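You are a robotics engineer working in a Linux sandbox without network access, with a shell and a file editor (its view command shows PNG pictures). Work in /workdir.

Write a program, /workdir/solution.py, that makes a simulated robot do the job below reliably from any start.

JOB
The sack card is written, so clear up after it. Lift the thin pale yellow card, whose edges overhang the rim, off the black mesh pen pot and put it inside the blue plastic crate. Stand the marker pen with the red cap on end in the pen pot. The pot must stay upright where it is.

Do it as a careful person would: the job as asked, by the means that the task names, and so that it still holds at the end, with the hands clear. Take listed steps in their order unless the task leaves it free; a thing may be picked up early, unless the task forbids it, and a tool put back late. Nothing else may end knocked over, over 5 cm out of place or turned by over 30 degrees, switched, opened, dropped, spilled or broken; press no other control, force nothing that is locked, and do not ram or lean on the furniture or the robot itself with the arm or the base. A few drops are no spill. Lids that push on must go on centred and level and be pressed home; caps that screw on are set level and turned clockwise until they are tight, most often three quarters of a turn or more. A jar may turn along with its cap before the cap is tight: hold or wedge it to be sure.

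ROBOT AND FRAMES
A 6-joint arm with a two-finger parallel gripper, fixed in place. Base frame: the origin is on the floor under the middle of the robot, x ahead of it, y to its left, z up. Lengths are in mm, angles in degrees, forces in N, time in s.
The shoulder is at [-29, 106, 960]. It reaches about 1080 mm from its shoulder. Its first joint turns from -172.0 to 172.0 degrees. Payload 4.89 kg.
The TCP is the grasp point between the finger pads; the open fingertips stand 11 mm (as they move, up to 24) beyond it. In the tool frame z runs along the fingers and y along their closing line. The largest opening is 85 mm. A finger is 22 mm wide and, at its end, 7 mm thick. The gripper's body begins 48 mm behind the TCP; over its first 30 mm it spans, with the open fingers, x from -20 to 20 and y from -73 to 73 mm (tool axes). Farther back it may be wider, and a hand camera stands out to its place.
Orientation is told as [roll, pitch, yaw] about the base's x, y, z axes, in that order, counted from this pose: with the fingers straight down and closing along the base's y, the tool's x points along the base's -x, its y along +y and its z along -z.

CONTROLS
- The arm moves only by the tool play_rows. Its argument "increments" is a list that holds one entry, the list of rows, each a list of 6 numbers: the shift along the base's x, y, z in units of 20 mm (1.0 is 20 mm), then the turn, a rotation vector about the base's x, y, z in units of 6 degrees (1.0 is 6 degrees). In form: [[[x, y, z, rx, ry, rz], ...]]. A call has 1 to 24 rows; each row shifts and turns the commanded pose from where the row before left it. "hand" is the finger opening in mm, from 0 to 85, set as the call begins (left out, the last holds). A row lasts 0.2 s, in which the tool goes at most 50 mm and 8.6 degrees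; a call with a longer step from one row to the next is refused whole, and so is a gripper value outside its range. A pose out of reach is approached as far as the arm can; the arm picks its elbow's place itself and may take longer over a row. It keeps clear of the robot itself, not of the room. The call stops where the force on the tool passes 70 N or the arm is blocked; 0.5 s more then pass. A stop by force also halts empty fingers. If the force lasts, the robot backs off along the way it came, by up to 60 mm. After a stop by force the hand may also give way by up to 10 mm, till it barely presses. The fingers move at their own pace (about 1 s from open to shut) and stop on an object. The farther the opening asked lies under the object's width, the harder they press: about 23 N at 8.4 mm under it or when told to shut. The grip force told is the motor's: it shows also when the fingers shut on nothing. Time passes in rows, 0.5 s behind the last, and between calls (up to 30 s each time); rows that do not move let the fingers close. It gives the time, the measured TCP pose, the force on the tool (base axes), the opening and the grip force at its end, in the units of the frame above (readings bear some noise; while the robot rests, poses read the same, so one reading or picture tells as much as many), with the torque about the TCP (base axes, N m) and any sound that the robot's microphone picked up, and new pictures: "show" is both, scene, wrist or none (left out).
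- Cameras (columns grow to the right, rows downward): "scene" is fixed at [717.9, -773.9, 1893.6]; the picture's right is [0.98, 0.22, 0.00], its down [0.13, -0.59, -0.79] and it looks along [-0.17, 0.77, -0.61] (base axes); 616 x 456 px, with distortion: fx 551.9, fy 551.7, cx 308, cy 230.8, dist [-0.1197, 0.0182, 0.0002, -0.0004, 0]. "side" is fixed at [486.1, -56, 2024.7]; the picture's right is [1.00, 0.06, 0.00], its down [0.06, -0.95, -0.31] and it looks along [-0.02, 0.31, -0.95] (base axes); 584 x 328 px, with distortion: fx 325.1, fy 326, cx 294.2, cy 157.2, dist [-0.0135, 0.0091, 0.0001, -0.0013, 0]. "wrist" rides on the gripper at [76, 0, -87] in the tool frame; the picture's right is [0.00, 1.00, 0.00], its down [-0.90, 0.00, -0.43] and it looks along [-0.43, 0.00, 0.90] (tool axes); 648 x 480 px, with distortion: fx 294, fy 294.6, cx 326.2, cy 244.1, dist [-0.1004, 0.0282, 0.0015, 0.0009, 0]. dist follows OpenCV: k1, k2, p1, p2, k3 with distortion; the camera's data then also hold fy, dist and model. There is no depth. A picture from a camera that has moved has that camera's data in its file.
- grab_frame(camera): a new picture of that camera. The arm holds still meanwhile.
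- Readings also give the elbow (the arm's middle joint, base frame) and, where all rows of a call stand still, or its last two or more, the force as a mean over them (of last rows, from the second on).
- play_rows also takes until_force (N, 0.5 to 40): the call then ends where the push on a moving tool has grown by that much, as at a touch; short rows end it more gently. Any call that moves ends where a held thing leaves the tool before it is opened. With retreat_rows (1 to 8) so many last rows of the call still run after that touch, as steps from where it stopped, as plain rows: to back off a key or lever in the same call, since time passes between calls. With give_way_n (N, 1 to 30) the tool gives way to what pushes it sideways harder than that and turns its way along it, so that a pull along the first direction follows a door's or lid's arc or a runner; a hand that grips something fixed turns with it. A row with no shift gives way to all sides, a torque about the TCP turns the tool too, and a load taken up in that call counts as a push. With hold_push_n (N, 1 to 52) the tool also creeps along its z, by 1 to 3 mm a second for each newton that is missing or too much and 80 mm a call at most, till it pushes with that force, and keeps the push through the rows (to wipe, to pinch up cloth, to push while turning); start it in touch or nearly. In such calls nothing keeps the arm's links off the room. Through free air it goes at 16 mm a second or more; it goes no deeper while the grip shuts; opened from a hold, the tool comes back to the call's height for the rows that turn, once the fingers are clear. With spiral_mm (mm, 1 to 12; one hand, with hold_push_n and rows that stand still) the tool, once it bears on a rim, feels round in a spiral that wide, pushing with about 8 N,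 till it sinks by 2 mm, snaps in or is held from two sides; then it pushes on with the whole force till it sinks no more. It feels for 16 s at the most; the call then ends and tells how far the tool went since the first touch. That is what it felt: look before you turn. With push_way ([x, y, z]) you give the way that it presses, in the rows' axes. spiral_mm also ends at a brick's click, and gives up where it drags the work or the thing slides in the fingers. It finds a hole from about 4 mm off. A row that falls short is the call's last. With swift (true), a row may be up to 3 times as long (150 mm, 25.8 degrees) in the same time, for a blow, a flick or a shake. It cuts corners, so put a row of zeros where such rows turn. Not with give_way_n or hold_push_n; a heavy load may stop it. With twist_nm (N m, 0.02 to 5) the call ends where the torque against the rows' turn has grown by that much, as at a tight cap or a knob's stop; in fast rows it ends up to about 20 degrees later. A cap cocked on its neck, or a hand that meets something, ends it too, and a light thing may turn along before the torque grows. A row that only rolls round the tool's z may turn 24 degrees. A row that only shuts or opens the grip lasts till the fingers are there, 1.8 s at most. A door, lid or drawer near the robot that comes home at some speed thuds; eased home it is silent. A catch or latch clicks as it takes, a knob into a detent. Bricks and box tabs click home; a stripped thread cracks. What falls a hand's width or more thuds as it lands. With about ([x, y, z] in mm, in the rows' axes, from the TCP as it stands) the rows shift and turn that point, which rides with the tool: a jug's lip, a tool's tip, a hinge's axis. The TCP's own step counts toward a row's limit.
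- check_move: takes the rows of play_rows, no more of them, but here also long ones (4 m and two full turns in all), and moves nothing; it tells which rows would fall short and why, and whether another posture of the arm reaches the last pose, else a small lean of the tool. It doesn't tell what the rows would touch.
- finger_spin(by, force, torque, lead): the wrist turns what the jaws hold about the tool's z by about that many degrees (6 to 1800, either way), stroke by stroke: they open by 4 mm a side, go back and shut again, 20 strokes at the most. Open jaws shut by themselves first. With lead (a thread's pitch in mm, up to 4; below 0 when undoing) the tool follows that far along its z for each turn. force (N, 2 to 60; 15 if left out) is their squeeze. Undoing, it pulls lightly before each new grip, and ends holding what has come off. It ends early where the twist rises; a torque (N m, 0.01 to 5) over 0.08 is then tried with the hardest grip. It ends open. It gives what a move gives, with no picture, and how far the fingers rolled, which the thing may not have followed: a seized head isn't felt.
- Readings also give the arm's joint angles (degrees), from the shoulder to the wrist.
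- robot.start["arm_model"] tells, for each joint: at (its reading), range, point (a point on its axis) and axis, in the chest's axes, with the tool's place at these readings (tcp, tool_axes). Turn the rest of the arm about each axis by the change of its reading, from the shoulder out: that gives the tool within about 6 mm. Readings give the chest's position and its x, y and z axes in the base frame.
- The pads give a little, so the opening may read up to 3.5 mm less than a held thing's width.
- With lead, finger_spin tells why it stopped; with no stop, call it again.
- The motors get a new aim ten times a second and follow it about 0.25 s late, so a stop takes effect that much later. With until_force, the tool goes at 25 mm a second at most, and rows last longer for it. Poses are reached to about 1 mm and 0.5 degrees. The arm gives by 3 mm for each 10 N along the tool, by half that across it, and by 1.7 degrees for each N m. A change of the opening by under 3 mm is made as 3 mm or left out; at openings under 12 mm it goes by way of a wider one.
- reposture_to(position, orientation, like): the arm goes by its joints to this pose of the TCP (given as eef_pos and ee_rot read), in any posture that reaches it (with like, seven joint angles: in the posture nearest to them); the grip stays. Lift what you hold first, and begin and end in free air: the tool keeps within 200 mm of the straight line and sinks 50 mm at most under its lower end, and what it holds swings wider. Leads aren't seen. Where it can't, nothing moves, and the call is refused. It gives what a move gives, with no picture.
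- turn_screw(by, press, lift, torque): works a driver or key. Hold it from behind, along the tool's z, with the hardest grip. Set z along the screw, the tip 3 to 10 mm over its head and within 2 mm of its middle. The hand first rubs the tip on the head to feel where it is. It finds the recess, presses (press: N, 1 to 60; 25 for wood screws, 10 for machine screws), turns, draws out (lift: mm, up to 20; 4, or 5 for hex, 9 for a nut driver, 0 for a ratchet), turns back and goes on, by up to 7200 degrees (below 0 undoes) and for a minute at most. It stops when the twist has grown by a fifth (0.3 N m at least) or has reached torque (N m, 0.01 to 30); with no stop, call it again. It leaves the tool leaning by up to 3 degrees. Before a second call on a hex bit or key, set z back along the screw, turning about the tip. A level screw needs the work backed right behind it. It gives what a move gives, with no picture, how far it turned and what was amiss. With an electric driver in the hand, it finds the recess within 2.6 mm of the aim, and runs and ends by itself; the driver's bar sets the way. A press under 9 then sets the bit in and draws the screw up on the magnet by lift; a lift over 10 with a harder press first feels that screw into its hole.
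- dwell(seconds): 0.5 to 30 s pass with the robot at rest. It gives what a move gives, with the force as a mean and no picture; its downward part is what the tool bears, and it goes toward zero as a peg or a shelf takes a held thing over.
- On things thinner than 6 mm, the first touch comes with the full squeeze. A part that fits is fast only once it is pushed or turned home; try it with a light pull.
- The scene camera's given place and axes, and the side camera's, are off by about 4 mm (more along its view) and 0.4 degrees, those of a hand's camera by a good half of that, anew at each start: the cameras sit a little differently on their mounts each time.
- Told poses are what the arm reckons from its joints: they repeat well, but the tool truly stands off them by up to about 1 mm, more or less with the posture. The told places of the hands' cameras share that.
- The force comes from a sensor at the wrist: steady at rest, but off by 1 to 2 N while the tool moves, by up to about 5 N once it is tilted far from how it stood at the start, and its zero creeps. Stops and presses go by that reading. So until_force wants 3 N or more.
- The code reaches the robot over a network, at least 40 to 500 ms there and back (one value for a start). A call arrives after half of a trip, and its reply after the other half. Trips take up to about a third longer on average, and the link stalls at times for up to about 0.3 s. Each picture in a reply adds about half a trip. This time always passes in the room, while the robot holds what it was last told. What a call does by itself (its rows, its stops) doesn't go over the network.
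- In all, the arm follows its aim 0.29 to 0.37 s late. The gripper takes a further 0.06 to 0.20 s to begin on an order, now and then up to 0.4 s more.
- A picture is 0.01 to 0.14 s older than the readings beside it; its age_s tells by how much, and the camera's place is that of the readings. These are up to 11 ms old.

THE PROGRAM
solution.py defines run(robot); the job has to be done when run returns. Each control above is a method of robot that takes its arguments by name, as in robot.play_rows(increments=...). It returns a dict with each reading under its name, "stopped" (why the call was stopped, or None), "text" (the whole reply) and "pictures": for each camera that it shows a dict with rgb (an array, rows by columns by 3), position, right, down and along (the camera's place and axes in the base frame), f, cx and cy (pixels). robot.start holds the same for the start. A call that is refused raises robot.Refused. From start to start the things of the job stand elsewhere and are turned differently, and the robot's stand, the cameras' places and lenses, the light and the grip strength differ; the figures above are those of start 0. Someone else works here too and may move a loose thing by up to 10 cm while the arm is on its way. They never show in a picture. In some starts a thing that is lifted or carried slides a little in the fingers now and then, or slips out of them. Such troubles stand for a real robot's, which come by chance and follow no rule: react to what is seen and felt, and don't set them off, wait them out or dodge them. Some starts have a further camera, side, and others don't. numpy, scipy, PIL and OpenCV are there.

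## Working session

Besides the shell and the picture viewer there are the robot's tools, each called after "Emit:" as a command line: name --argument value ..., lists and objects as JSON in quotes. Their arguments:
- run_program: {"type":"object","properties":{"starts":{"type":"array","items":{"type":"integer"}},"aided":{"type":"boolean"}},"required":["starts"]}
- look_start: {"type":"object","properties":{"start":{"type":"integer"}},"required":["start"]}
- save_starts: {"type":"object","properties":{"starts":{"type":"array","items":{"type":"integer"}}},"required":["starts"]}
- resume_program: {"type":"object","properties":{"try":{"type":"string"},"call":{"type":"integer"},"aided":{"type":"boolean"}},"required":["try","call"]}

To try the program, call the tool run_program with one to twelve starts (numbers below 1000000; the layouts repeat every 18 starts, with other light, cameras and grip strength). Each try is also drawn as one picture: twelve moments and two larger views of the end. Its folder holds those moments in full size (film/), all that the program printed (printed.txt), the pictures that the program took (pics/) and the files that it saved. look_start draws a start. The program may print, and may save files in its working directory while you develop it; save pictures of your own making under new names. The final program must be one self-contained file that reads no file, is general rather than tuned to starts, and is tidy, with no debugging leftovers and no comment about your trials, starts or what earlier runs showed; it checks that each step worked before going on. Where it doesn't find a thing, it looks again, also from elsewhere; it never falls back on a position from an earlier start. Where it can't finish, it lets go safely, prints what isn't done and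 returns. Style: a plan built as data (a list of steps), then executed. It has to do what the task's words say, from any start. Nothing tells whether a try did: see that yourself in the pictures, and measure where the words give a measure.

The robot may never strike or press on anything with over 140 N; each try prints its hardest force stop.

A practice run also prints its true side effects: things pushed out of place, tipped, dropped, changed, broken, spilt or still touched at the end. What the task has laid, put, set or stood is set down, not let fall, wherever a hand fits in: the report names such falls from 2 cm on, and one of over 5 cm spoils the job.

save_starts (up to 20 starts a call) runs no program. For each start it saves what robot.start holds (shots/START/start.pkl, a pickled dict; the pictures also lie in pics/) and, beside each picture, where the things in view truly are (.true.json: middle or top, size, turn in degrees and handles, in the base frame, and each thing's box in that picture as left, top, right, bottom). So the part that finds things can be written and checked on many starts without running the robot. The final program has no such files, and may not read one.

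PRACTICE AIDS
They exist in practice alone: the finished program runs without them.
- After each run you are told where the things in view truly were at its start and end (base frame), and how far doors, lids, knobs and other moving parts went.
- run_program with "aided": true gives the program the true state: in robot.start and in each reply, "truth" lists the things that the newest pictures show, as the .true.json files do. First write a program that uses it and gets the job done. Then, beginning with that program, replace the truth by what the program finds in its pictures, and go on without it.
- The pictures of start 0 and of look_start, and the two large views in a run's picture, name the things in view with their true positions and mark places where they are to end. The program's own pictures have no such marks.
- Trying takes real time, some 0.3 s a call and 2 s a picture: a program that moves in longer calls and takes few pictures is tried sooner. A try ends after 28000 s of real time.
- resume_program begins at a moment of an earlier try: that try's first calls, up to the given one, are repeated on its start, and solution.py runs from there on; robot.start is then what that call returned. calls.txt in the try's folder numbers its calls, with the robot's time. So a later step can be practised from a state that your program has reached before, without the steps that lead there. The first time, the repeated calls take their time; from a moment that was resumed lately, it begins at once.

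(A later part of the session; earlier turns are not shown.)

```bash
        bearing = azimuth(target - self.arm.base) + turned
        way = best(self.planner.viewpoints(target, distance, bearing, lean), "look")
        self.travel(way.stops[0], way.axes, WIDE_OPEN)
        return self.view()

    def fixed_views(self):
        """The fixed cameras' views, each with the bench's colour as that camera shows it."""
        bare = plane_grid(self.room.bench, CELL)
        clear = (self.room.elbow_room(bare) > 30) & (np.abs(bare[..., 0] - self.room.front - 200) < 180)
        views = []
        for name in self.fixed_cameras:
            view = View(self.mover.picture(name), on_hand=False)
            tint, seen = view.sample(view.tint, bare)
            views.append(view.classify(np.median(tint[seen & clear], axis=0) if (seen & clear).any() else self.wood))
        return views

    def search(self, name, kind, views, heights, near=None):
        """Find a thing at one of these heights over the bench, looking from other places if need be."""
        def groups():
            yield views
            yield from ([view] for view in views + self.fixed_views())
            for y, ahead in itertools.product((250, 0, 500, -250, 750), (130, 380)):
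                spot = np.array([self.room.front + ahead, y, self.room.bench])
                if self.planner.viewpoints(spot, 480, azimuth(spot - self.arm.base), 10):
                    yield [self.look_at(spot, 480, lean=10)]

        for group in groups():
            for height in heights:
                place = find(kind, group, self.room.bench + height, near)
                if place is not None:
                    return place
        raise Setback(f"the {name} was not found")

    def measure(self, name, kind, place, middle=0.0):
        """A thing's place from a close view; `middle` is how far its middle lies along it."""
        for turned in (0, 70, -70):
            found = find(kind, [self.look_at(place[:3] + middle * heading(place[3]), 290, turned)], place[2], place)
            if found is not None:
                return found
        raise Setback(f"the {name} is not where it was seen")

    def watch(self, name, kind, place):
        """Ask the fixed cameras whether a thing that the hand camera can't see now has been moved."""
        if name not in self.doubted and any(has_moved(kind, place, *pair) for pair in zip(self.overview, self.fixed_views())):
            self.doubted.add(name)
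            raise Setback(f"the {name} has been moved")

    def survey(self):
        """Map the bench anew and find the crate; returns the views."""
        if self.load:
            raise Setback("the hand is not free")
        axes, views = tool_axes(0, 85, 180), []
        for eye in SURVEY_EYES:
            self.travel(eye - axes @ CAMERA, axes, WIDE_OPEN)
            views.append(self.view())
        bench, front, self.wood, heights = survey_bench(views)
        views = [view.classify(self.wood) for view in views]
        self.room = room = Room(self.bench or bench, front, heights).changed(pot=self.room.pot)
        self.overview = self.fixed_views()
        room.crate = self.search("crate", CRATE, views, [0])
        closer = find(CRATE, views + [self.look_at(room.crate[:3] + CRATE_HEIGHT * UP, 480, lean=20)], room.bench)
        room.crate = room.crate if closer is None else closer
        room.marker = find(MARKER, views, room.bench + MARKER_RADIUS)
        return views

    def settle(self):
        self.room.settle(min(SURVEY_EYES, key=lambda eye: abs(eye[1] - self.room.pot[1])))

    def card_in_crate(self):
        crate = self.room.crate
        return any(card_area(self.look_at(crate[:3], 520, turned), crate) > 1200 for turned in (0, 70, -70))

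    def marker_in_pot(self):
        mouth = self.room.pot[:3] + POT_HEIGHT * UP
        return red_over([self.look_at(mouth, 330, turned, 30) for turned in (45, -45)], self.room.pot) > 0.6

    # ---- the card

    def find_card(self):
        if self.card_handled and self.card_in_crate():
            self.done.add(CARD_GOAL)
            return
        views = self.survey()
        room = self.room
        room.card = self.search("card", CARD, views, [POT_HEIGHT, 0])
        if not room.card_on_pot:
            room.pot = self.search("pot", POT, views, [0], room.pot)
        elif room.pot is None or not self.card_handled:
            room.pot = room.card - np.r_[POT_HEIGHT * UP, 0]
        self.settle()

    def measure_card(self):
        """The first time, views from all round also give the hand camera's error and the bench's height."""
        room, views, places = self.room, [], []
        if self.card_handled or not room.card_on_pot:
            room.card = self.measure("card", CARD, room.card)
            return
        for turned, lean in ((70, 20), (-70, 20), (0, 0)):
            views.append(self.look_at(room.card[:3], 260, turned, lean))
            place = find(CARD, views[-1:], room.card[2], room.card, free_height=True)
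            if place is None or level_distance(place, room.card) > 18:
                raise Setback("the card is not where it was seen")
            place[3] = room.card[3] + (place[3] - room.card[3] + 90) % 180 - 90
            places.append(refine(CARD, views[-1:], place, (1.5, 1.0), free_height=True)[0])
        error, room.card = calibrate(views, places)
        self.mount = self.mount + error
        room.pot = room.card - np.r_[POT_HEIGHT * UP, 0]
        self.bench = room.bench = room.crate[2] = room.pot[2]

    def free_card(self):
        """A card that lies flat on the bench is drawn to the edge until it overhangs."""
        room = self.room
        for _ in range(MOST_STROKES):
            if room.card_on_pot or self.planner.card_grips():
                return
            shift = self.draw(best(self.planner.card_strokes(), "draw the card to the bench's edge"))
            room.card = self.measure("card", CARD, room.card + np.r_[shift, 0])
        raise Setback("the card does not follow the fingers")

    def take_card(self):
        room, mover = self.room, self.mover
        way = best(self.planner.card_grips(), "pinch the card")
        above, before, around, at, lifted = way.stops
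        self.travel(above, way.axes, CARD_OPENING)
        if not stays(CARD, self.view(), room.card, 8):
            raise Setback("the card has been moved")
        for stop in (before, around, at):
            mover.approach(stop)
        mover.grip(0)
        place, room.card, self.card_handled = room.card, None, True
        self.load, self.taken_by = held_card(place, mover.position, mover.axes), (way, CARD_OPENING)
        mover.leave([lifted])
        if stays(CARD, self.view(), place, 30):
            self.load, room.card = None, place
            raise Setback("the card did not come along")

    def lay_card(self):
        mover = self.mover
        way = best(self.planner.layings(self.load), "lay the card down")
        above, down, low, free, clear = way.stops
        self.travel(above, way.axes)
        self.watch("crate", CRATE, self.room.crate)
        mover.set_down(down)
        mover.grip(CARD_OPENING)
        self.load = None
        mover.feel(low, Mover.GENTLE)
        mover.leave([free + mover.position - low, clear])

    def check_card(self):
        if not self.card_in_crate():
            raise Setback("the card is not seen in the crate")
        self.done.add(CARD_GOAL)

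    # ---- the marker

    def find_marker(self):
        if self.room.pot is None or self.room.card_on_pot:
            raise Setback("the pot is not free")
        views = self.survey()
        room = self.room
        room.pot = self.search("pot", POT, views, [0], room.pot)
        if room.marker is None:
            if self.marker_in_pot():
                self.done.add(MARKER_GOAL)
                return
            room.marker = self.search("marker", MARKER, views, [MARKER_RADIUS, CRATE_FLOOR + MARKER_RADIUS])
        self.settle()

    def free_marker(self):
        """A marker whose cap lies too near other things is drawn into the open."""
        room = self.room
        for _ in range(MOST_STROKES):
            room.marker = self.measure("marker", MARKER, room.marker, MARKER_STATIONS.mean())
            if self.planner.marker_grips():
                return
            room.marker[:3] += self.draw(best(self.planner.marker_strokes(), "get at the marker"))
        raise Setback("the marker does not follow the fingers")

    def take_marker(self):
        room, mover = self.room, self.mover
        way = best(self.planner.marker_grips(), "grip the marker")
        above, at, lifted = way.stops
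        self.travel(above, way.axes, MARKER_OPENING)
        if not stays(MARKER, self.view(), room.marker, 5):
            raise Setback("the marker has been moved")
        if mover.set_down(at):
            mover.feel(mover.position + 3 * UP)
        if not stays(MARKER, self.view(), room.marker, 8):
            raise Setback("the marker is not between the fingers")
        mover.grip(0)
        if abs(mover.opening - 2 * MARKER_RADIUS) > 6:
            mover.grip(MARKER_OPENING)
            raise Setback("the fingers did not shut on the marker")
        self.load, self.taken_by = held_marker(room.marker, mover.position, mover.axes), (way, MARKER_OPENING)
        room.marker = None
        mover.leave([lifted])

    def stand_marker(self):
        mover = self.mover
        way = best(self.planner.standings(self.load), "stand the marker in the pot")
        above, down, *way_out = way.stops
        self.travel(above, way.axes)
        self.watch("pot", POT, self.room.pot)
        if mover.opening < MARKER_RADIUS:
            self.load = None
            raise Setback("the marker is no longer held")
        mover.set_down(down, beyond=10)
        mover.grip(MARKER_OPENING)
        self.load = None
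        mover.leave(way_out, 2 * Mover.GENTLE)

    def check_marker(self):
        if not self.marker_in_pot():
            raise Setback("the marker is not seen in the pot")
        self.done.add(MARKER_GOAL)


# ---------------------------------------------------------------- the plan

@dataclass(frozen=True)
class Step:
    goal: str
    name: str
    action: Callable


PLAN = [
    Step(CARD_GOAL, "find the card", Job.find_card),
    Step(CARD_GOAL, "measure the card", Job.measure_card),
    Step(CARD_GOAL, "make sure that the card overhangs", Job.free_card),
    Step(CARD_GOAL, "pinch the card and lift it", Job.take_card),
    Step(CARD_GOAL, "lay the card down", Job.lay_card),
    Step(CARD_GOAL, "check the card", Job.check_card),
    Step(MARKER_GOAL, "find the marker", Job.find_marker),
    Step(MARKER_GOAL, "make sure that the cap can be reached", Job.free_marker),
    Step(MARKER_GOAL, "grip the marker and lift it", Job.take_marker),
    Step(MARKER_GOAL, "stand the marker on the pot's floor", Job.stand_marker),
    Step(MARKER_GOAL, "check the marker", Job.check_marker),
]
MOST_SETBACKS = 7  # for each goal


def attempt(robot, job, name, action):
    """Returns whether the action worked."""
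    try:
        action(job)
    except (Setback, robot.Refused) as setback:
        print(f"{name}: {setback}")
        return False
    return True


def run(robot):
    """Execute the plan. After a setback the hand gets clear, and that goal's steps begin again with a new look."""
    job, goals = Job(robot), [step.goal for step in PLAN]
    index, setbacks = 0, Counter()
    while index < len(PLAN):
        step = PLAN[index]
        if step.goal in job.done or setbacks[step.goal] >= MOST_SETBACKS or attempt(robot, job, step.name, step.action):
            index += 1
            continue
        setbacks[step.goal] += 1
        any(attempt(robot, job, "get clear", Job.recover) for _ in range(3))
        index = goals.index(step.goal)
    for goal in dict.fromkeys(goals):
        print(f"{'Done' if goal in job.done else 'NOT done'}: {goal}")
EOF
python3 - <<'EOF'
def sub(f,a,b):
    s=open(f).read(); assert a in s,(f,a); open(f,'w').write(s.replace(a,b))
sub('p9_debug.py',",str(w.info)[:40])",")")
sub('p9_debug.py',"""    if camera=='wrist' and _who().split(':')[0] in('take_card','lay_card','take_marker','stand_marker'): self.picture('scene')\n""","")
sub('p9_debug.py',"_run=run\n","""def _wrap(name):
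    f=globals()[name]
    def g(*a):
        r=f(*a); x=''
        if name=='stays':
            fit,sc=refine(a[0],[a[1]],a[2],a[0].gaps[:2]); x='score %.2f off %.1f'%(sc,level_distance(fit,a[2]))
        _log('      CHECK',name,r,x); return r
    globals()[name]=g
for _n in('stays','has_moved','card_area','red_over'): _wrap(_n)
_print=print
def print(*a,**k):
    _print(*a,**k)
    if 'file' not in k: _log('!!!!!!',*a)
_run=run
""")
EOF
cat > t_plan.py <<'EOF'
from lib import *
from data import load
import os
np.set_printoptions(precision=0,suppress=True,linewidth=200)
M=pickle.load(open('maps.pkl','rb'))
def setup(s):
    st,v,T=load(s);b,front,h=M[s];room=Room(880.,front,h-b+880)
    pl=lambda n,z:np.r_[T[n]['centre'][:2],z,T[n]['yaw']]
    room.crate=pl('plastic crate',880);room.pot=pl('pen pot',880);room.card=pl('sack card',978)
    m=pl('marker pen',889);m[:3]+=44.5*heading(m[3]);m[3]+=180;room.marker=m
    room.settle(np.array([430,np.clip(room.pot[1],-130,260),1470.]))
    return Planner(Arm(st),room,np.array([10,10,80,88,90,-10.])),room,st
def desc(P,w,op,load=None,touch=()):
    z=w.axes[:,2];q=P.arm.joints(w.stops,np.broadcast_to(w.axes,(len(w.stops),3,3)))
    return 'c%.1f az%d dip%d g%d s%d'%(w.cost,azimuth(z),np.degrees(np.arcsin(min(1,-z[2]))),P.gap(q,op,load,touch).min(),P.arm.slack(q).min())
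def rt(P,w,op,load=None):
    path=P.route(P.arm.joints(w.stops[0],w.axes),op,load)
    if path is None: return 'NOROUTE'
    p,a=P.arm.pose(path);L=leg_lengths(p,a);c=p+a@(load.balls[:,:3].mean(0) if load else np.zeros(3))
    return '(len%d out%d z%d g%d)'%(L.sum(),(L*(P.room.crate_distance(c[1:])>-40)).sum(),c[:,2].max(),P.gap(path,op,load).min())
if __name__=='__main__':
 for s in range(18,36):
    P,room,st=setup(s);t0=time.time();o=[s-18]
    W=P.card_grips();o+=['PINCH']
    if W:
        w=W[0];h=held_card(room.card,w.stops[3],w.axes);Q=P.supposing(w,card=None);L=Q.layings(h)
        o+=[desc(P,w,44,None,('card','pot')),rt(P,w,85),'LAY',len(L),desc(Q,L[0],44,h,('bench','crate floor')),'slope%d'%np.degrees(np.arccos(abs(L[0].axes[2,1]))),rt(Q,L[0],0,h)]
    room.card=None
    G=P.marker_grips();o+=['\n    GRIP']
    if G:
        w=G[0];h=held_marker(room.marker,w.stops[1],w.axes);Q=P.supposing(w,marker=None);S=Q.standings(h)
        o+=[desc(P,w,34,None,('bench','marker')),'STAND',len(S),desc(Q,S[0],34,h,('pot','bench')),rt(Q,S[0],20,h)]
    else:
        S=P.marker_strokes();o+=['STROKE',len(S)]+([desc(P,S[0],0,None,('bench','marker')),S[0].stops[2]-S[0].stops[1]] if S else [])
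    print(*o,round(time.time()-t0,1))
EOF
python3 t_plan.py
```

```text
0 PINCH c10.6 az-5 dip18 g35 s10 (len580 out580 z1133 g37) LAY 257 c6.3 az-43 dip66 g34 s30 slope73 (len719 out166 z1282 g37) 
    GRIP c1.9 az-59 dip69 g47 s28 STAND 75 c1.3 az96 dip20 g45 s19 (len599 out599 z1090 g33) 12.7
1 PINCH c10.5 az-24 dip18 g42 s13 (len537 out537 z1133 g43) LAY 513 c6.7 az22 dip72 g28 s33 slope80 (len749 out439 z1208 g58) 
    GRIP c2.0 az88 dip69 g44 s35 STAND 114 c1.6 az-42 dip20 g45 s26 (len619 out619 z1081 g33) 15.8
2 PINCH c11.3 az108 dip6 g45 s19 (len513 out513 z1179 g75) LAY 6 c8.8 az97 dip63 g21 s7 slope65 (len585 out330 z1128 g47) 
    GRIP c6.1 az-158 dip89 g37 s68 STAND 68 c5.0 az12 dip8 g24 s20 (len525 out525 z1144 g32) 10.6
3 PINCH c9.3 az12 dip11 g41 s19 (len726 out726 z1209 g69) LAY 236 c6.1 az91 dip70 g37 s27 slope73 (len613 out379 z1226 g48) 
    GRIP STROKE 8 c5.6 az-9 dip70 g18 s42 [-75.  12.   0.] 13.3
4 PINCH c11.4 az84 dip18 g45 s11 (len483 out483 z1209 g85) LAY 164 c7.6 az-19 dip67 g31 s12 slope80 (len1379 out718 z1257 g50) 
    GRIP c2.8 az20 dip69 g47 s21 STAND 121 c2.0 az-12 dip20 g45 s31 (len972 out972 z1159 g33) 15.4
5 PINCH c9.2 az-24 dip18 g39 s26 (len873 out873 z1154 g47) LAY 1347 c5.4 az-2 dip72 g35 s25 slope73 (len571 out177 z1194 g-1) 
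    GRIP c3.2 az94 dip49 g36 s40 STAND 60 c1.7 az-12 dip40 g35 s37 (len737 out737 z1103 g32) 17.6
6 PINCH c10.0 az18 dip6 g43 s12 (len737 out737 z1194 g60) LAY 150 c6.8 az3 dip72 g35 s20 slope73 (len523 out235 z1130 g28) 
    GRIP c2.1 az-6 dip70 g47 s23 STAND 95 c1.4 az119 dip20 g45 s16 (len654 out654 z1098 g33) 14.1
7 PINCH c8.4 az119 dip6 g42 s30 (len1035 out1035 z1136 g40) LAY 216 c5.7 az109 dip67 g34 s23 slope73 (len472 out406 z1233 g45) 
    GRIP c1.8 az-82 dip69 g42 s40 STAND 118 c1.4 az102 dip20 g45 s17 (len611 out611 z1156 g33) 11.7
8 PINCH c10.3 az-5 dip11 g37 s17 (len807 out807 z1197 g50) LAY 578 c6.8 az76 dip72 g32 s26 slope73 (len655 out248 z1197 g47) 
    GRIP c7.0 az160 dip77 g18 s59 STAND 84 c2.3 az6 dip10 g33 s20 (len577 out577 z1088 g32) 16.2
9 PINCH c8.3 az138 dip6 g34 s35 (len969 out969 z1193 g34) LAY 425 c5.3 az155 dip70 g38 s22 slope73 (len518 out410 z1175 g39) 
    GRIP c5.2 az-105 dip80 g22 s67 STAND 97 c2.5 az84 dip9 g31 s13 (len640 out640 z1107 g24) 12.1
10 PINCH c9.0 az0 dip18 g37 s20 (len600 out600 z1133 g46) LAY 1812 c5.3 az88 dip72 g39 s46 slope73 (len626 out186 z1269 g38) 
    GRIP c5.9 az31 dip80 g22 s40 STAND 69 c2.9 az0 dip9 g31 s17 (len1003 out1003 z1143 g19) 17.2
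11 PINCH c15.2 az24 dip18 g28 s11 (len660 out660 z1133 g73) LAY 3 c10.6 az6 dip63 g10 s19 slope65 (len685 out611 z1128 g6) 
    GRIP c3.2 az-96 dip69 g47 s40 STAND 83 c2.9 az-18 dip20 g27 s19 (len771 out771 z1122 g27) 8.0
12 PINCH c9.0 az96 dip6 g36 s16 (len522 out522 z1195 g76) LAY 178 c6.2 az-21 dip66 g35 s14 slope73 (len1296 out1171 z1199 g42) 
    GRIP c2.7 az-5 dip69 g47 s36 STAND 91 c1.4 az96 dip20 g45 s19 (len725 out725 z1206 g31) 9.3
13 PINCH c12.9 az-5 dip11 g19 s20 (len801 out801 z1149 g7) LAY 122 c7.2 az-19 dip64 g30 s19 slope65 (len1804 out1594 z1828 g-1) 
    GRIP STROKE 10 c4.2 az0 dip89 g50 s51 [40. -4.  0.] 10.2
14 PINCH c12.8 az108 dip6 g33 s12 (len538 out538 z1216 g33) LAY 15 c9.5 az-1 dip67 g20 s4 slope80 (len1397 out1305 z1268 g43) 
    GRIP c3.2 az126 dip80 g47 s66 STAND 84 c2.5 az24 dip9 g31 s23 (len705 out705 z1126 g33) 11.2
15 PINCH c8.6 az144 dip18 g35 s49 (len499 out499 z1137 g37) LAY 362 c5.0 az112 dip69 g35 s40 slope72 (len542 out296 z1148 g36) 
    GRIP c2.3 az64 dip69 g47 s42 STAND 109 c1.8 az-24 dip20 g42 s17 (len745 out745 z1107 g32) 17.4
16 PINCH c8.9 az114 dip11 g31 s27 (len1065 out1065 z1138 g35) LAY 564 c5.5 az177 dip79 g36 s19 slope80 (len561 out282 z1245 g37) 
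    GRIP c4.7 az-98 dip80 g25 s58 STAND 66 c2.6 az6 dip9 g31 s22 (len729 out729 z1101 g33) 11.9
17 PINCH c10.1 az-59 dip18 g30 s16 (len1048 out1048 z1239 g30) LAY 1368 c5.5 az63 dip72 g38 s32 slope73 (len892 out597 z1170 g35) 
    GRIP c7.3 az-156 dip90 g27 s41 STAND 45 c5.0 az12 dip8 g24 s18 (len571 out571 z1091 g32) 15.2
```

```bash
cd /workdir/dev; wc -l p*.py; cat build.sh; cat p0_head.py p1_vision.py
```

```text
   88 p0_head.py
  240 p1_vision.py
   86 p2_map.py
  221 p3_arm.py
  351 p4_plan.py
  100 p5_move.py
  343 p6_job.py
   70 p9_debug.py
 1499 total
#!/bin/bash
cd /workdir/dev
cat p[0-8]_*.py > /workdir/solution.py
[ "$1" = final ] || cat p9_debug.py >> /workdir/solution.py
python3 -c "import ast;ast.parse(open('/workdir/solution.py').read())"
"""Clear up after the sack card: the card goes into the crate, the marker into the pen pot.

Lengths are in mm and angles in degrees, in the robot's base frame, unless a name says otherwise.
"""
import copy
import itertools
from collections import Counter
from dataclasses import dataclass, replace
from typing import Callable

import cv2
import numpy as np
from scipy import ndimage, optimize
from scipy.spatial.transform import Rotation, Slerp

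UP = np.array([0.0, 0.0, 1.0])

# The things of the job.
CARD_HALF = np.array([63.5, 38.0])
POT_RADIUS, POT_HEIGHT, POT_FLOOR = 41.0, 98.0, 3.0
CRATE_RIM_HALF = np.array([200.0, 150.0])
CRATE_FOOT_HALF = np.array([195.0, 145.0])
CRATE_HEIGHT, CRATE_WALL, CRATE_FLOOR = 170.0, 18.0, 12.0
MARKER_RADIUS = 9.0
CAP_HALF, TAIL_END, TAIL_LENGTH = 23.0, 112.0, 7.5  # along the marker, from the middle of its cap

# Where the bench is looked for; its height and its outline are measured.
SEARCH_LOW, SEARCH_HIGH, SEARCH_Z = np.array([250.0, -600.0]), np.array([1150.0, 1100.0]), 880.0
TALLEST = 270.0  # nothing on the bench stands higher than this
CELL = 10.0  # of the height map
MOUNT_SPREAD = np.array([2.0, 2.0, 3.0, 0.25, 0.25, 0.25])  # how far the hand camera sits off its told place


class Setback(Exception):
    """A step did not work."""


# ---------------------------------------------------------------- geometry

def turn(axis, degrees):
    """Rotation matrices about the base's x, y or z, for one angle or for many."""
    angle = np.radians(np.asarray(degrees, float))
    vectors = angle.reshape(-1, 1) * np.eye(3)["xyz".index(axis)]
    return Rotation.from_rotvec(vectors).as_matrix().reshape(angle.shape + (3, 3))


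def heading(degrees):
    """Level unit vectors at these azimuths."""
    angle = np.radians(degrees)
    return np.stack([np.cos(angle), np.sin(angle), 0 * angle], -1)


def azimuth(vector):
    return np.degrees(np.arctan2(vector[..., 1], vector[..., 0]))


def rotate(rotations, vectors):
    return np.einsum("...ij,...j->...i", rotations, vectors)


def combinations(*axes):
    """Every combination of these values, one to a row."""
    return np.array(list(itertools.product(*axes)), float)


def box_distance(points, half):
    """Signed distance from level points to a rectangle about the origin."""
    over = np.abs(points[..., :2]) - half
    return np.linalg.norm(np.maximum(over, 0), axis=-1) + np.minimum(over.max(-1), 0)


def prism_distance(beside, above):
    """Distance to an upright body, from the signed distances to its outline and to its top."""
    return np.where(above > 0, np.hypot(np.maximum(beside, 0), above), beside)


def plane_grid(z, step, low=SEARCH_LOW, high=SEARCH_HIGH):
    x, y = np.meshgrid(np.arange(low[0], high[0], step), np.arange(low[1], high[1], step), indexing="ij")
    return np.stack([x, y, np.full(x.shape, z)], -1).astype(float)


def level_distance(points, place):
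    return np.linalg.norm(points[..., :2] - place[:2], axis=-1)


def ramp(values, zero, one):
    return np.clip((values - zero) / (one - zero), 0, 1)


# ---------------------------------------------------------------- pictures

class View:
    """One picture with its camera."""

    FINGER_ROW = 275  # in the hand camera's picture the fingers lie below this row

    def __init__(self, picture, on_hand=True):
        self.rgb = np.asarray(picture["rgb"], np.float32)
        self.position = np.asarray(picture["position"], float)
        self.axes = np.array([picture["right"], picture["down"], picture["along"]], float)
        self.focal = np.array([picture["f"], picture.get("fy", picture["f"])], float)
        self.middle = np.array([picture["cx"], picture["cy"]], float)
        self.dist = np.asarray(picture.get("dist", np.zeros(5)), float)
        self.free = np.ones(self.rgb.shape[:2], np.float32)
        if on_hand:
            self.free[self._fingers()] = 0
        log = np.log(cv2.GaussianBlur(self.rgb, (0, 0), 0.9) + 6)
        self.tint = np.dstack([log[..., 1] - log[..., 0], log[..., 2] - log[..., 1], log[..., 1]])
        self.maps = {}

    def _fingers(self):
        dark = cv2.GaussianBlur(self.rgb.max(2), (0, 0), 1.5) < 62
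        dark[:self.FINGER_ROW] = False
        labels, _ = ndimage.label(dark)
        hand = np.isin(labels, np.setdiff1d(labels[-1], [0]))
        return ndimage.binary_dilation(hand | ndimage.binary_closing(hand, iterations=4), iterations=4)

    def classify(self, wood):
        """Rate each pixel's colour from 0 to 1; the bench's wood is the colour reference."""
        green, blue, light = np.moveaxis(self.tint - wood.astype(np.float32), -1, 0)
        lit = ramp(light, -0.7, -0.4)
        crate = ramp(blue, 0.40, 0.52) * ramp(green, 0.17, 0.24)
        self.maps = {
            "card": ramp(green, 0.025, 0.055) * ramp(green, 0.19, 0.15) * lit
                    * ramp(blue, -0.16, -0.08) * ramp(blue - 0.5 * np.maximum(light, 0), 0.17, 0.09),
            "red": ramp(green, -0.24, -0.42) * ramp(blue, -0.12, -0.02),
            "white": ramp(blue, 0.06, 0.13) * ramp(green, 0.2, 0.16) * lit,
            "blue": cv2.morphologyEx(crate, cv2.MORPH_CLOSE, np.ones((9, 9), np.uint8)),
            "dark": ramp(light, 0.2, -1.3) * (1 - crate) * ramp(green, -0.3, -0.15),
        }
        return self

    def remounted(self, error):
        """This view, with its camera shifted and turned in its own axes."""
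        view = copy.copy(self)
        view.position = self.position + error[:3] @ self.axes
        view.axes = Rotation.from_rotvec(error[3:], degrees=True).as_matrix() @ self.axes
        return view

    def project(self, points):
        local = (np.asarray(points, float) - self.position) @ self.axes.T
        depth = local[..., 2]
        x, y = (local[..., i] / np.maximum(depth, 1e-6) for i in (0, 1))
        k1, k2, p1, p2, k3 = self.dist
        r2 = np.minimum(x * x + y * y, 9.0)
        gain = 1 + r2 * (k1 + r2 * (k2 + r2 * k3))
        u = x * gain + 2 * p1 * x * y + p2 * (r2 + 2 * x * x)
        v = y * gain + 2 * p2 * x * y + p1 * (r2 + 2 * y * y)
        pixels = np.stack([u, v], -1) * self.focal + self.middle
        pixels[(depth < 20) | (r2 > 2.6)] = -1e4
        return pixels

    def sample(self, image, points):
        """An image's values at a table of points, and whether each point is in plain view."""
        pixels = self.project(points).astype(np.float32)
        values = cv2.remap(image, pixels, None, cv2.INTER_LINEAR, borderMode=cv2.BORDER_REPLICATE)
        return values, cv2.remap(self.free, pixels, None, cv2.INTER_LINEAR) > 0.99


# ---------------------------------------------------------------- finding things
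# A thing's pattern is a list of (colour, inner points, outer points) in its own frame: the colour
# shows at each inner point and not at the outer point that goes with it. `gap` sets how far the
# points stand from the edge between them, so a small gap measures finely and a wide one searches.

def outline(half, z=0.0, count=6, trim=0.88):
    """Points round a rectangle, with their outward normals."""
    points, normals = [], []
    for axis, side, along in itertools.product((0, 1), (-1, 1), np.linspace(-trim, trim, count)):
        normal, tangent = side * np.eye(3)[axis], np.eye(3)[1 - axis]
        points.append(normal * half[axis] + tangent * along * half[1 - axis] + z * UP)
        normals.append(normal)
    return np.array(points), np.array(normals)


def edge(colour, points, normals, gap):
    return colour, points - gap * normals, points + gap * normals


def card_pattern(gap):
    """Origin: the card's middle. The finest fit takes any change of colour as its edge."""
    return [edge("card" if gap > 2 else "any", *outline(CARD_HALF, count=6 if gap > 2 else 24), gap)]


def marker_pattern(gap):
    """Origin: the middle of the cap; x runs to the tail."""
    def sides(colour, stations):
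        at = combinations(stations, (-1, 1), (0,))
        return edge(colour, at * [1, MARKER_RADIUS - 0.5, 0], at * [0, 1, 0], gap)

    ends = combinations((-CAP_HALF, CAP_HALF, TAIL_END - TAIL_LENGTH, TAIL_END), (-3, 3), (MARKER_RADIUS - 1,))
    ways = np.outer(np.repeat((-1, 1, -1, 1), 2), [1, 0, 0])
    return [sides("red", np.linspace(-16, 16, 4)), sides("white", np.linspace(34, 96, 5)),
            edge("red", ends, ways, min(gap, 3.5))]


def pot_pattern(gap):
    """Origin: the middle of the foot. The foot is a dark disc and the rim a thin dark ring."""
    ways = heading(np.arange(0, 360, 15.0))
    foot, rim = POT_RADIUS * ways + 5 * UP, (POT_RADIUS - 1) * ways + (POT_HEIGHT - 2) * UP
    beside = 7 * ways * np.resize((1, -1), (len(ways), 1))
    return [edge("dark", foot, ways, gap), ("dark", rim, rim + beside)]


def crate_pattern(gap):
    """Origin: the middle of the foot. Only the edges that bound it in a picture count there."""
    rim, ways = outline(CRATE_RIM_HALF, CRATE_HEIGHT)
    foot, _ = outline(CRATE_FOOT_HALF)
    return [edge("blue", rim, 0.7 * (ways + UP), gap), edge("blue", foot, 0.7 * (ways - UP), gap)]


@dataclass(frozen=True)
class Kind:
    pattern: Callable
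    colour: str  # the colour at its origin
    yaws: tuple  # the turns to try
    gaps: tuple  # from searching to measuring
    radius: float
    least: float  # the lowest match that counts as found


CARD = Kind(card_pattern, "card", tuple(range(0, 180, 10)), (7, 4, 2.5), 70, 0.62)
MARKER = Kind(marker_pattern, "red", tuple(range(0, 360, 5)), (5, 3, 2), 80, 0.6)
POT = Kind(pot_pattern, "dark", (0,), (9, 6, 4), 40, 0.15)
CRATE = Kind(crate_pattern, "blue", tuple(range(0, 180, 6)), (24, 12, 6, 3), 220, 0.35)


def match(pattern, views, origins, rotations):
    """How well the pattern shows at each of these poses, from 0 to 1."""
    total, seen_count = np.zeros(len(origins)), np.zeros(len(origins))
    for colour, inner, outer in pattern:
        placed = [origins[:, None] + np.einsum("nij,kj->nki", rotations, p) for p in (inner, outer)]
        for view in views:
            image = view.rgb if colour == "any" else view.maps[colour]
            (inside, seen_in), (outside, seen_out) = (view.sample(image, p) for p in placed)
            step = inside - outside
            if colour == "any":
                step = np.hypot(step.mean(-1), 4 * (step[..., 1] - 0.87 * step[..., 0]))
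                step = step / (step + 40)
            total += (step * (seen_in & seen_out)).sum(1)
            seen_count += (seen_in & seen_out).sum(1)
    size = sum(len(inner) for _, inner, _ in pattern)
    return total / np.maximum(seen_count, 0.7 * size * max(1, len(views) / 2))


def upright_match(pattern, views):
    """The match as a function of places, each [x, y, z, yaw]."""
    return lambda places: match(pattern, views, places[:, :3], turn("z", places[:, 3]))


def climb(score, start, steps, halvings=3):
    """Hill climbing on a shrinking grid; returns the best values and their score."""
    moves = combinations(*[(0, -1, 1) if step else (0,) for step in steps]) * steps
    best = np.array(start, float)
    for _ in range(halvings + 1):
        for _ in range(12):
            scores = score(best + moves)
            best = best + moves[scores.argmax()]
            if scores.argmax() == 0:
                break
        moves = moves / 2
    return best, scores.max()


def refine(kind, views, place, gaps, free_height=False):
    for gap in gaps:
        spin = np.degrees(gap / kind.radius) * (len(kind.yaws) > 1)
        steps = np.array([gap, gap, 2 * gap * free_height, spin]) / 2
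        place, score = climb(upright_match(kind.pattern(gap), views), place, steps)
    return place, score


def find(kind, views, z, near=None, within=170.0, free_height=False):
    """The place [x, y, z, yaw] of a thing whose origin is at about height z, or None."""
    step = min(kind.gaps[0], 20.0)
    bounds = () if near is None else (near[:2] - within, near[:2] + within)
    grid = plane_grid(z, step, *bounds)
    samples = [view.sample(view.maps[kind.colour], grid) for view in views]
    shown = sum(v * seen for v, seen in samples) / np.maximum(sum(seen for _, seen in samples), 1)
    shown = ndimage.uniform_filter(shown, 1 if kind is MARKER else 5)
    order = np.argsort(-shown, axis=None)[:30000 // len(kind.yaws)]
    seeds = grid.reshape(-1, 3)[order[shown.ravel()[order] > 0.35]]
    if not len(seeds):
        return None
    places = np.c_[np.repeat(seeds, len(kind.yaws), 0), np.tile(kind.yaws, len(seeds))]
    scores = upright_match(kind.pattern(kind.gaps[0]), views)(places)
    fits = []
    for _ in range(3):
        place = places[scores.argmax()]
        fits.append(refine(kind, views, place, kind.gaps[:2], free_height))
        scores[level_distance(places, place) < 3 * step] = -1
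    place, score = max(fits, key=lambda fit: fit[1])
    if score < kind.least:
        return None
    return refine(kind, views, place, kind.gaps[2:], free_height)[0]


def stays(kind, view, place, tolerance):
    """Whether a close view still shows a thing at its place."""
    fit, score = refine(kind, [view], place, kind.gaps[:2])
    return score > 0.6 * kind.least and level_distance(fit, place) < tolerance


def has_moved(kind, place, before, now):
    """Whether two views from one fixed camera show a thing gone from its place and standing elsewhere."""
    old, new = (find(kind, [view], place[2], place) for view in (before, now))
    if old is None or new is None or level_distance(old, place) > 40 or level_distance(old, new) < 20:
        return False
    pattern = kind.pattern(kind.gaps[1])
    was = upright_match(pattern, [before])(old[None])[0]
    left, there = upright_match(pattern, [now])(np.array([old, new]))
    return there > 0.8 * was and left < 0.7 * there


def card_area(view, crate):
    """How much card shows through the crate's mouth, in square mm there."""
    step = 3.0
    mouth = plane_grid(CRATE_HEIGHT, step, CRATE_WALL - CRATE_RIM_HALF, CRATE_RIM_HALF - CRATE_WALL)
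    colour, seen = view.sample(view.maps["card"], crate[:3] + rotate(turn("z", crate[3]), mouth))
    patch = ndimage.binary_closing((colour > 0.5) & seen, np.ones((3, 3)))
    return ndimage.binary_opening(patch, np.ones((8, 8))).sum() * step ** 2


def red_over(views, pot):
    """How plainly all of these views show something red at one spot just over the pot's mouth, from 0 to 1."""
    across = np.arange(-POT_RADIUS - 10, POT_RADIUS + 11, 2)
    spots = pot[:3] + combinations(POT_HEIGHT + np.arange(10, 40, 3), across, across)[:, ::-1]
    samples = [view.sample(view.maps["red"], spots.reshape(-1, len(across), 3)) for view in views]
    return np.min([colour * seen for colour, seen in samples], 0).max()
```

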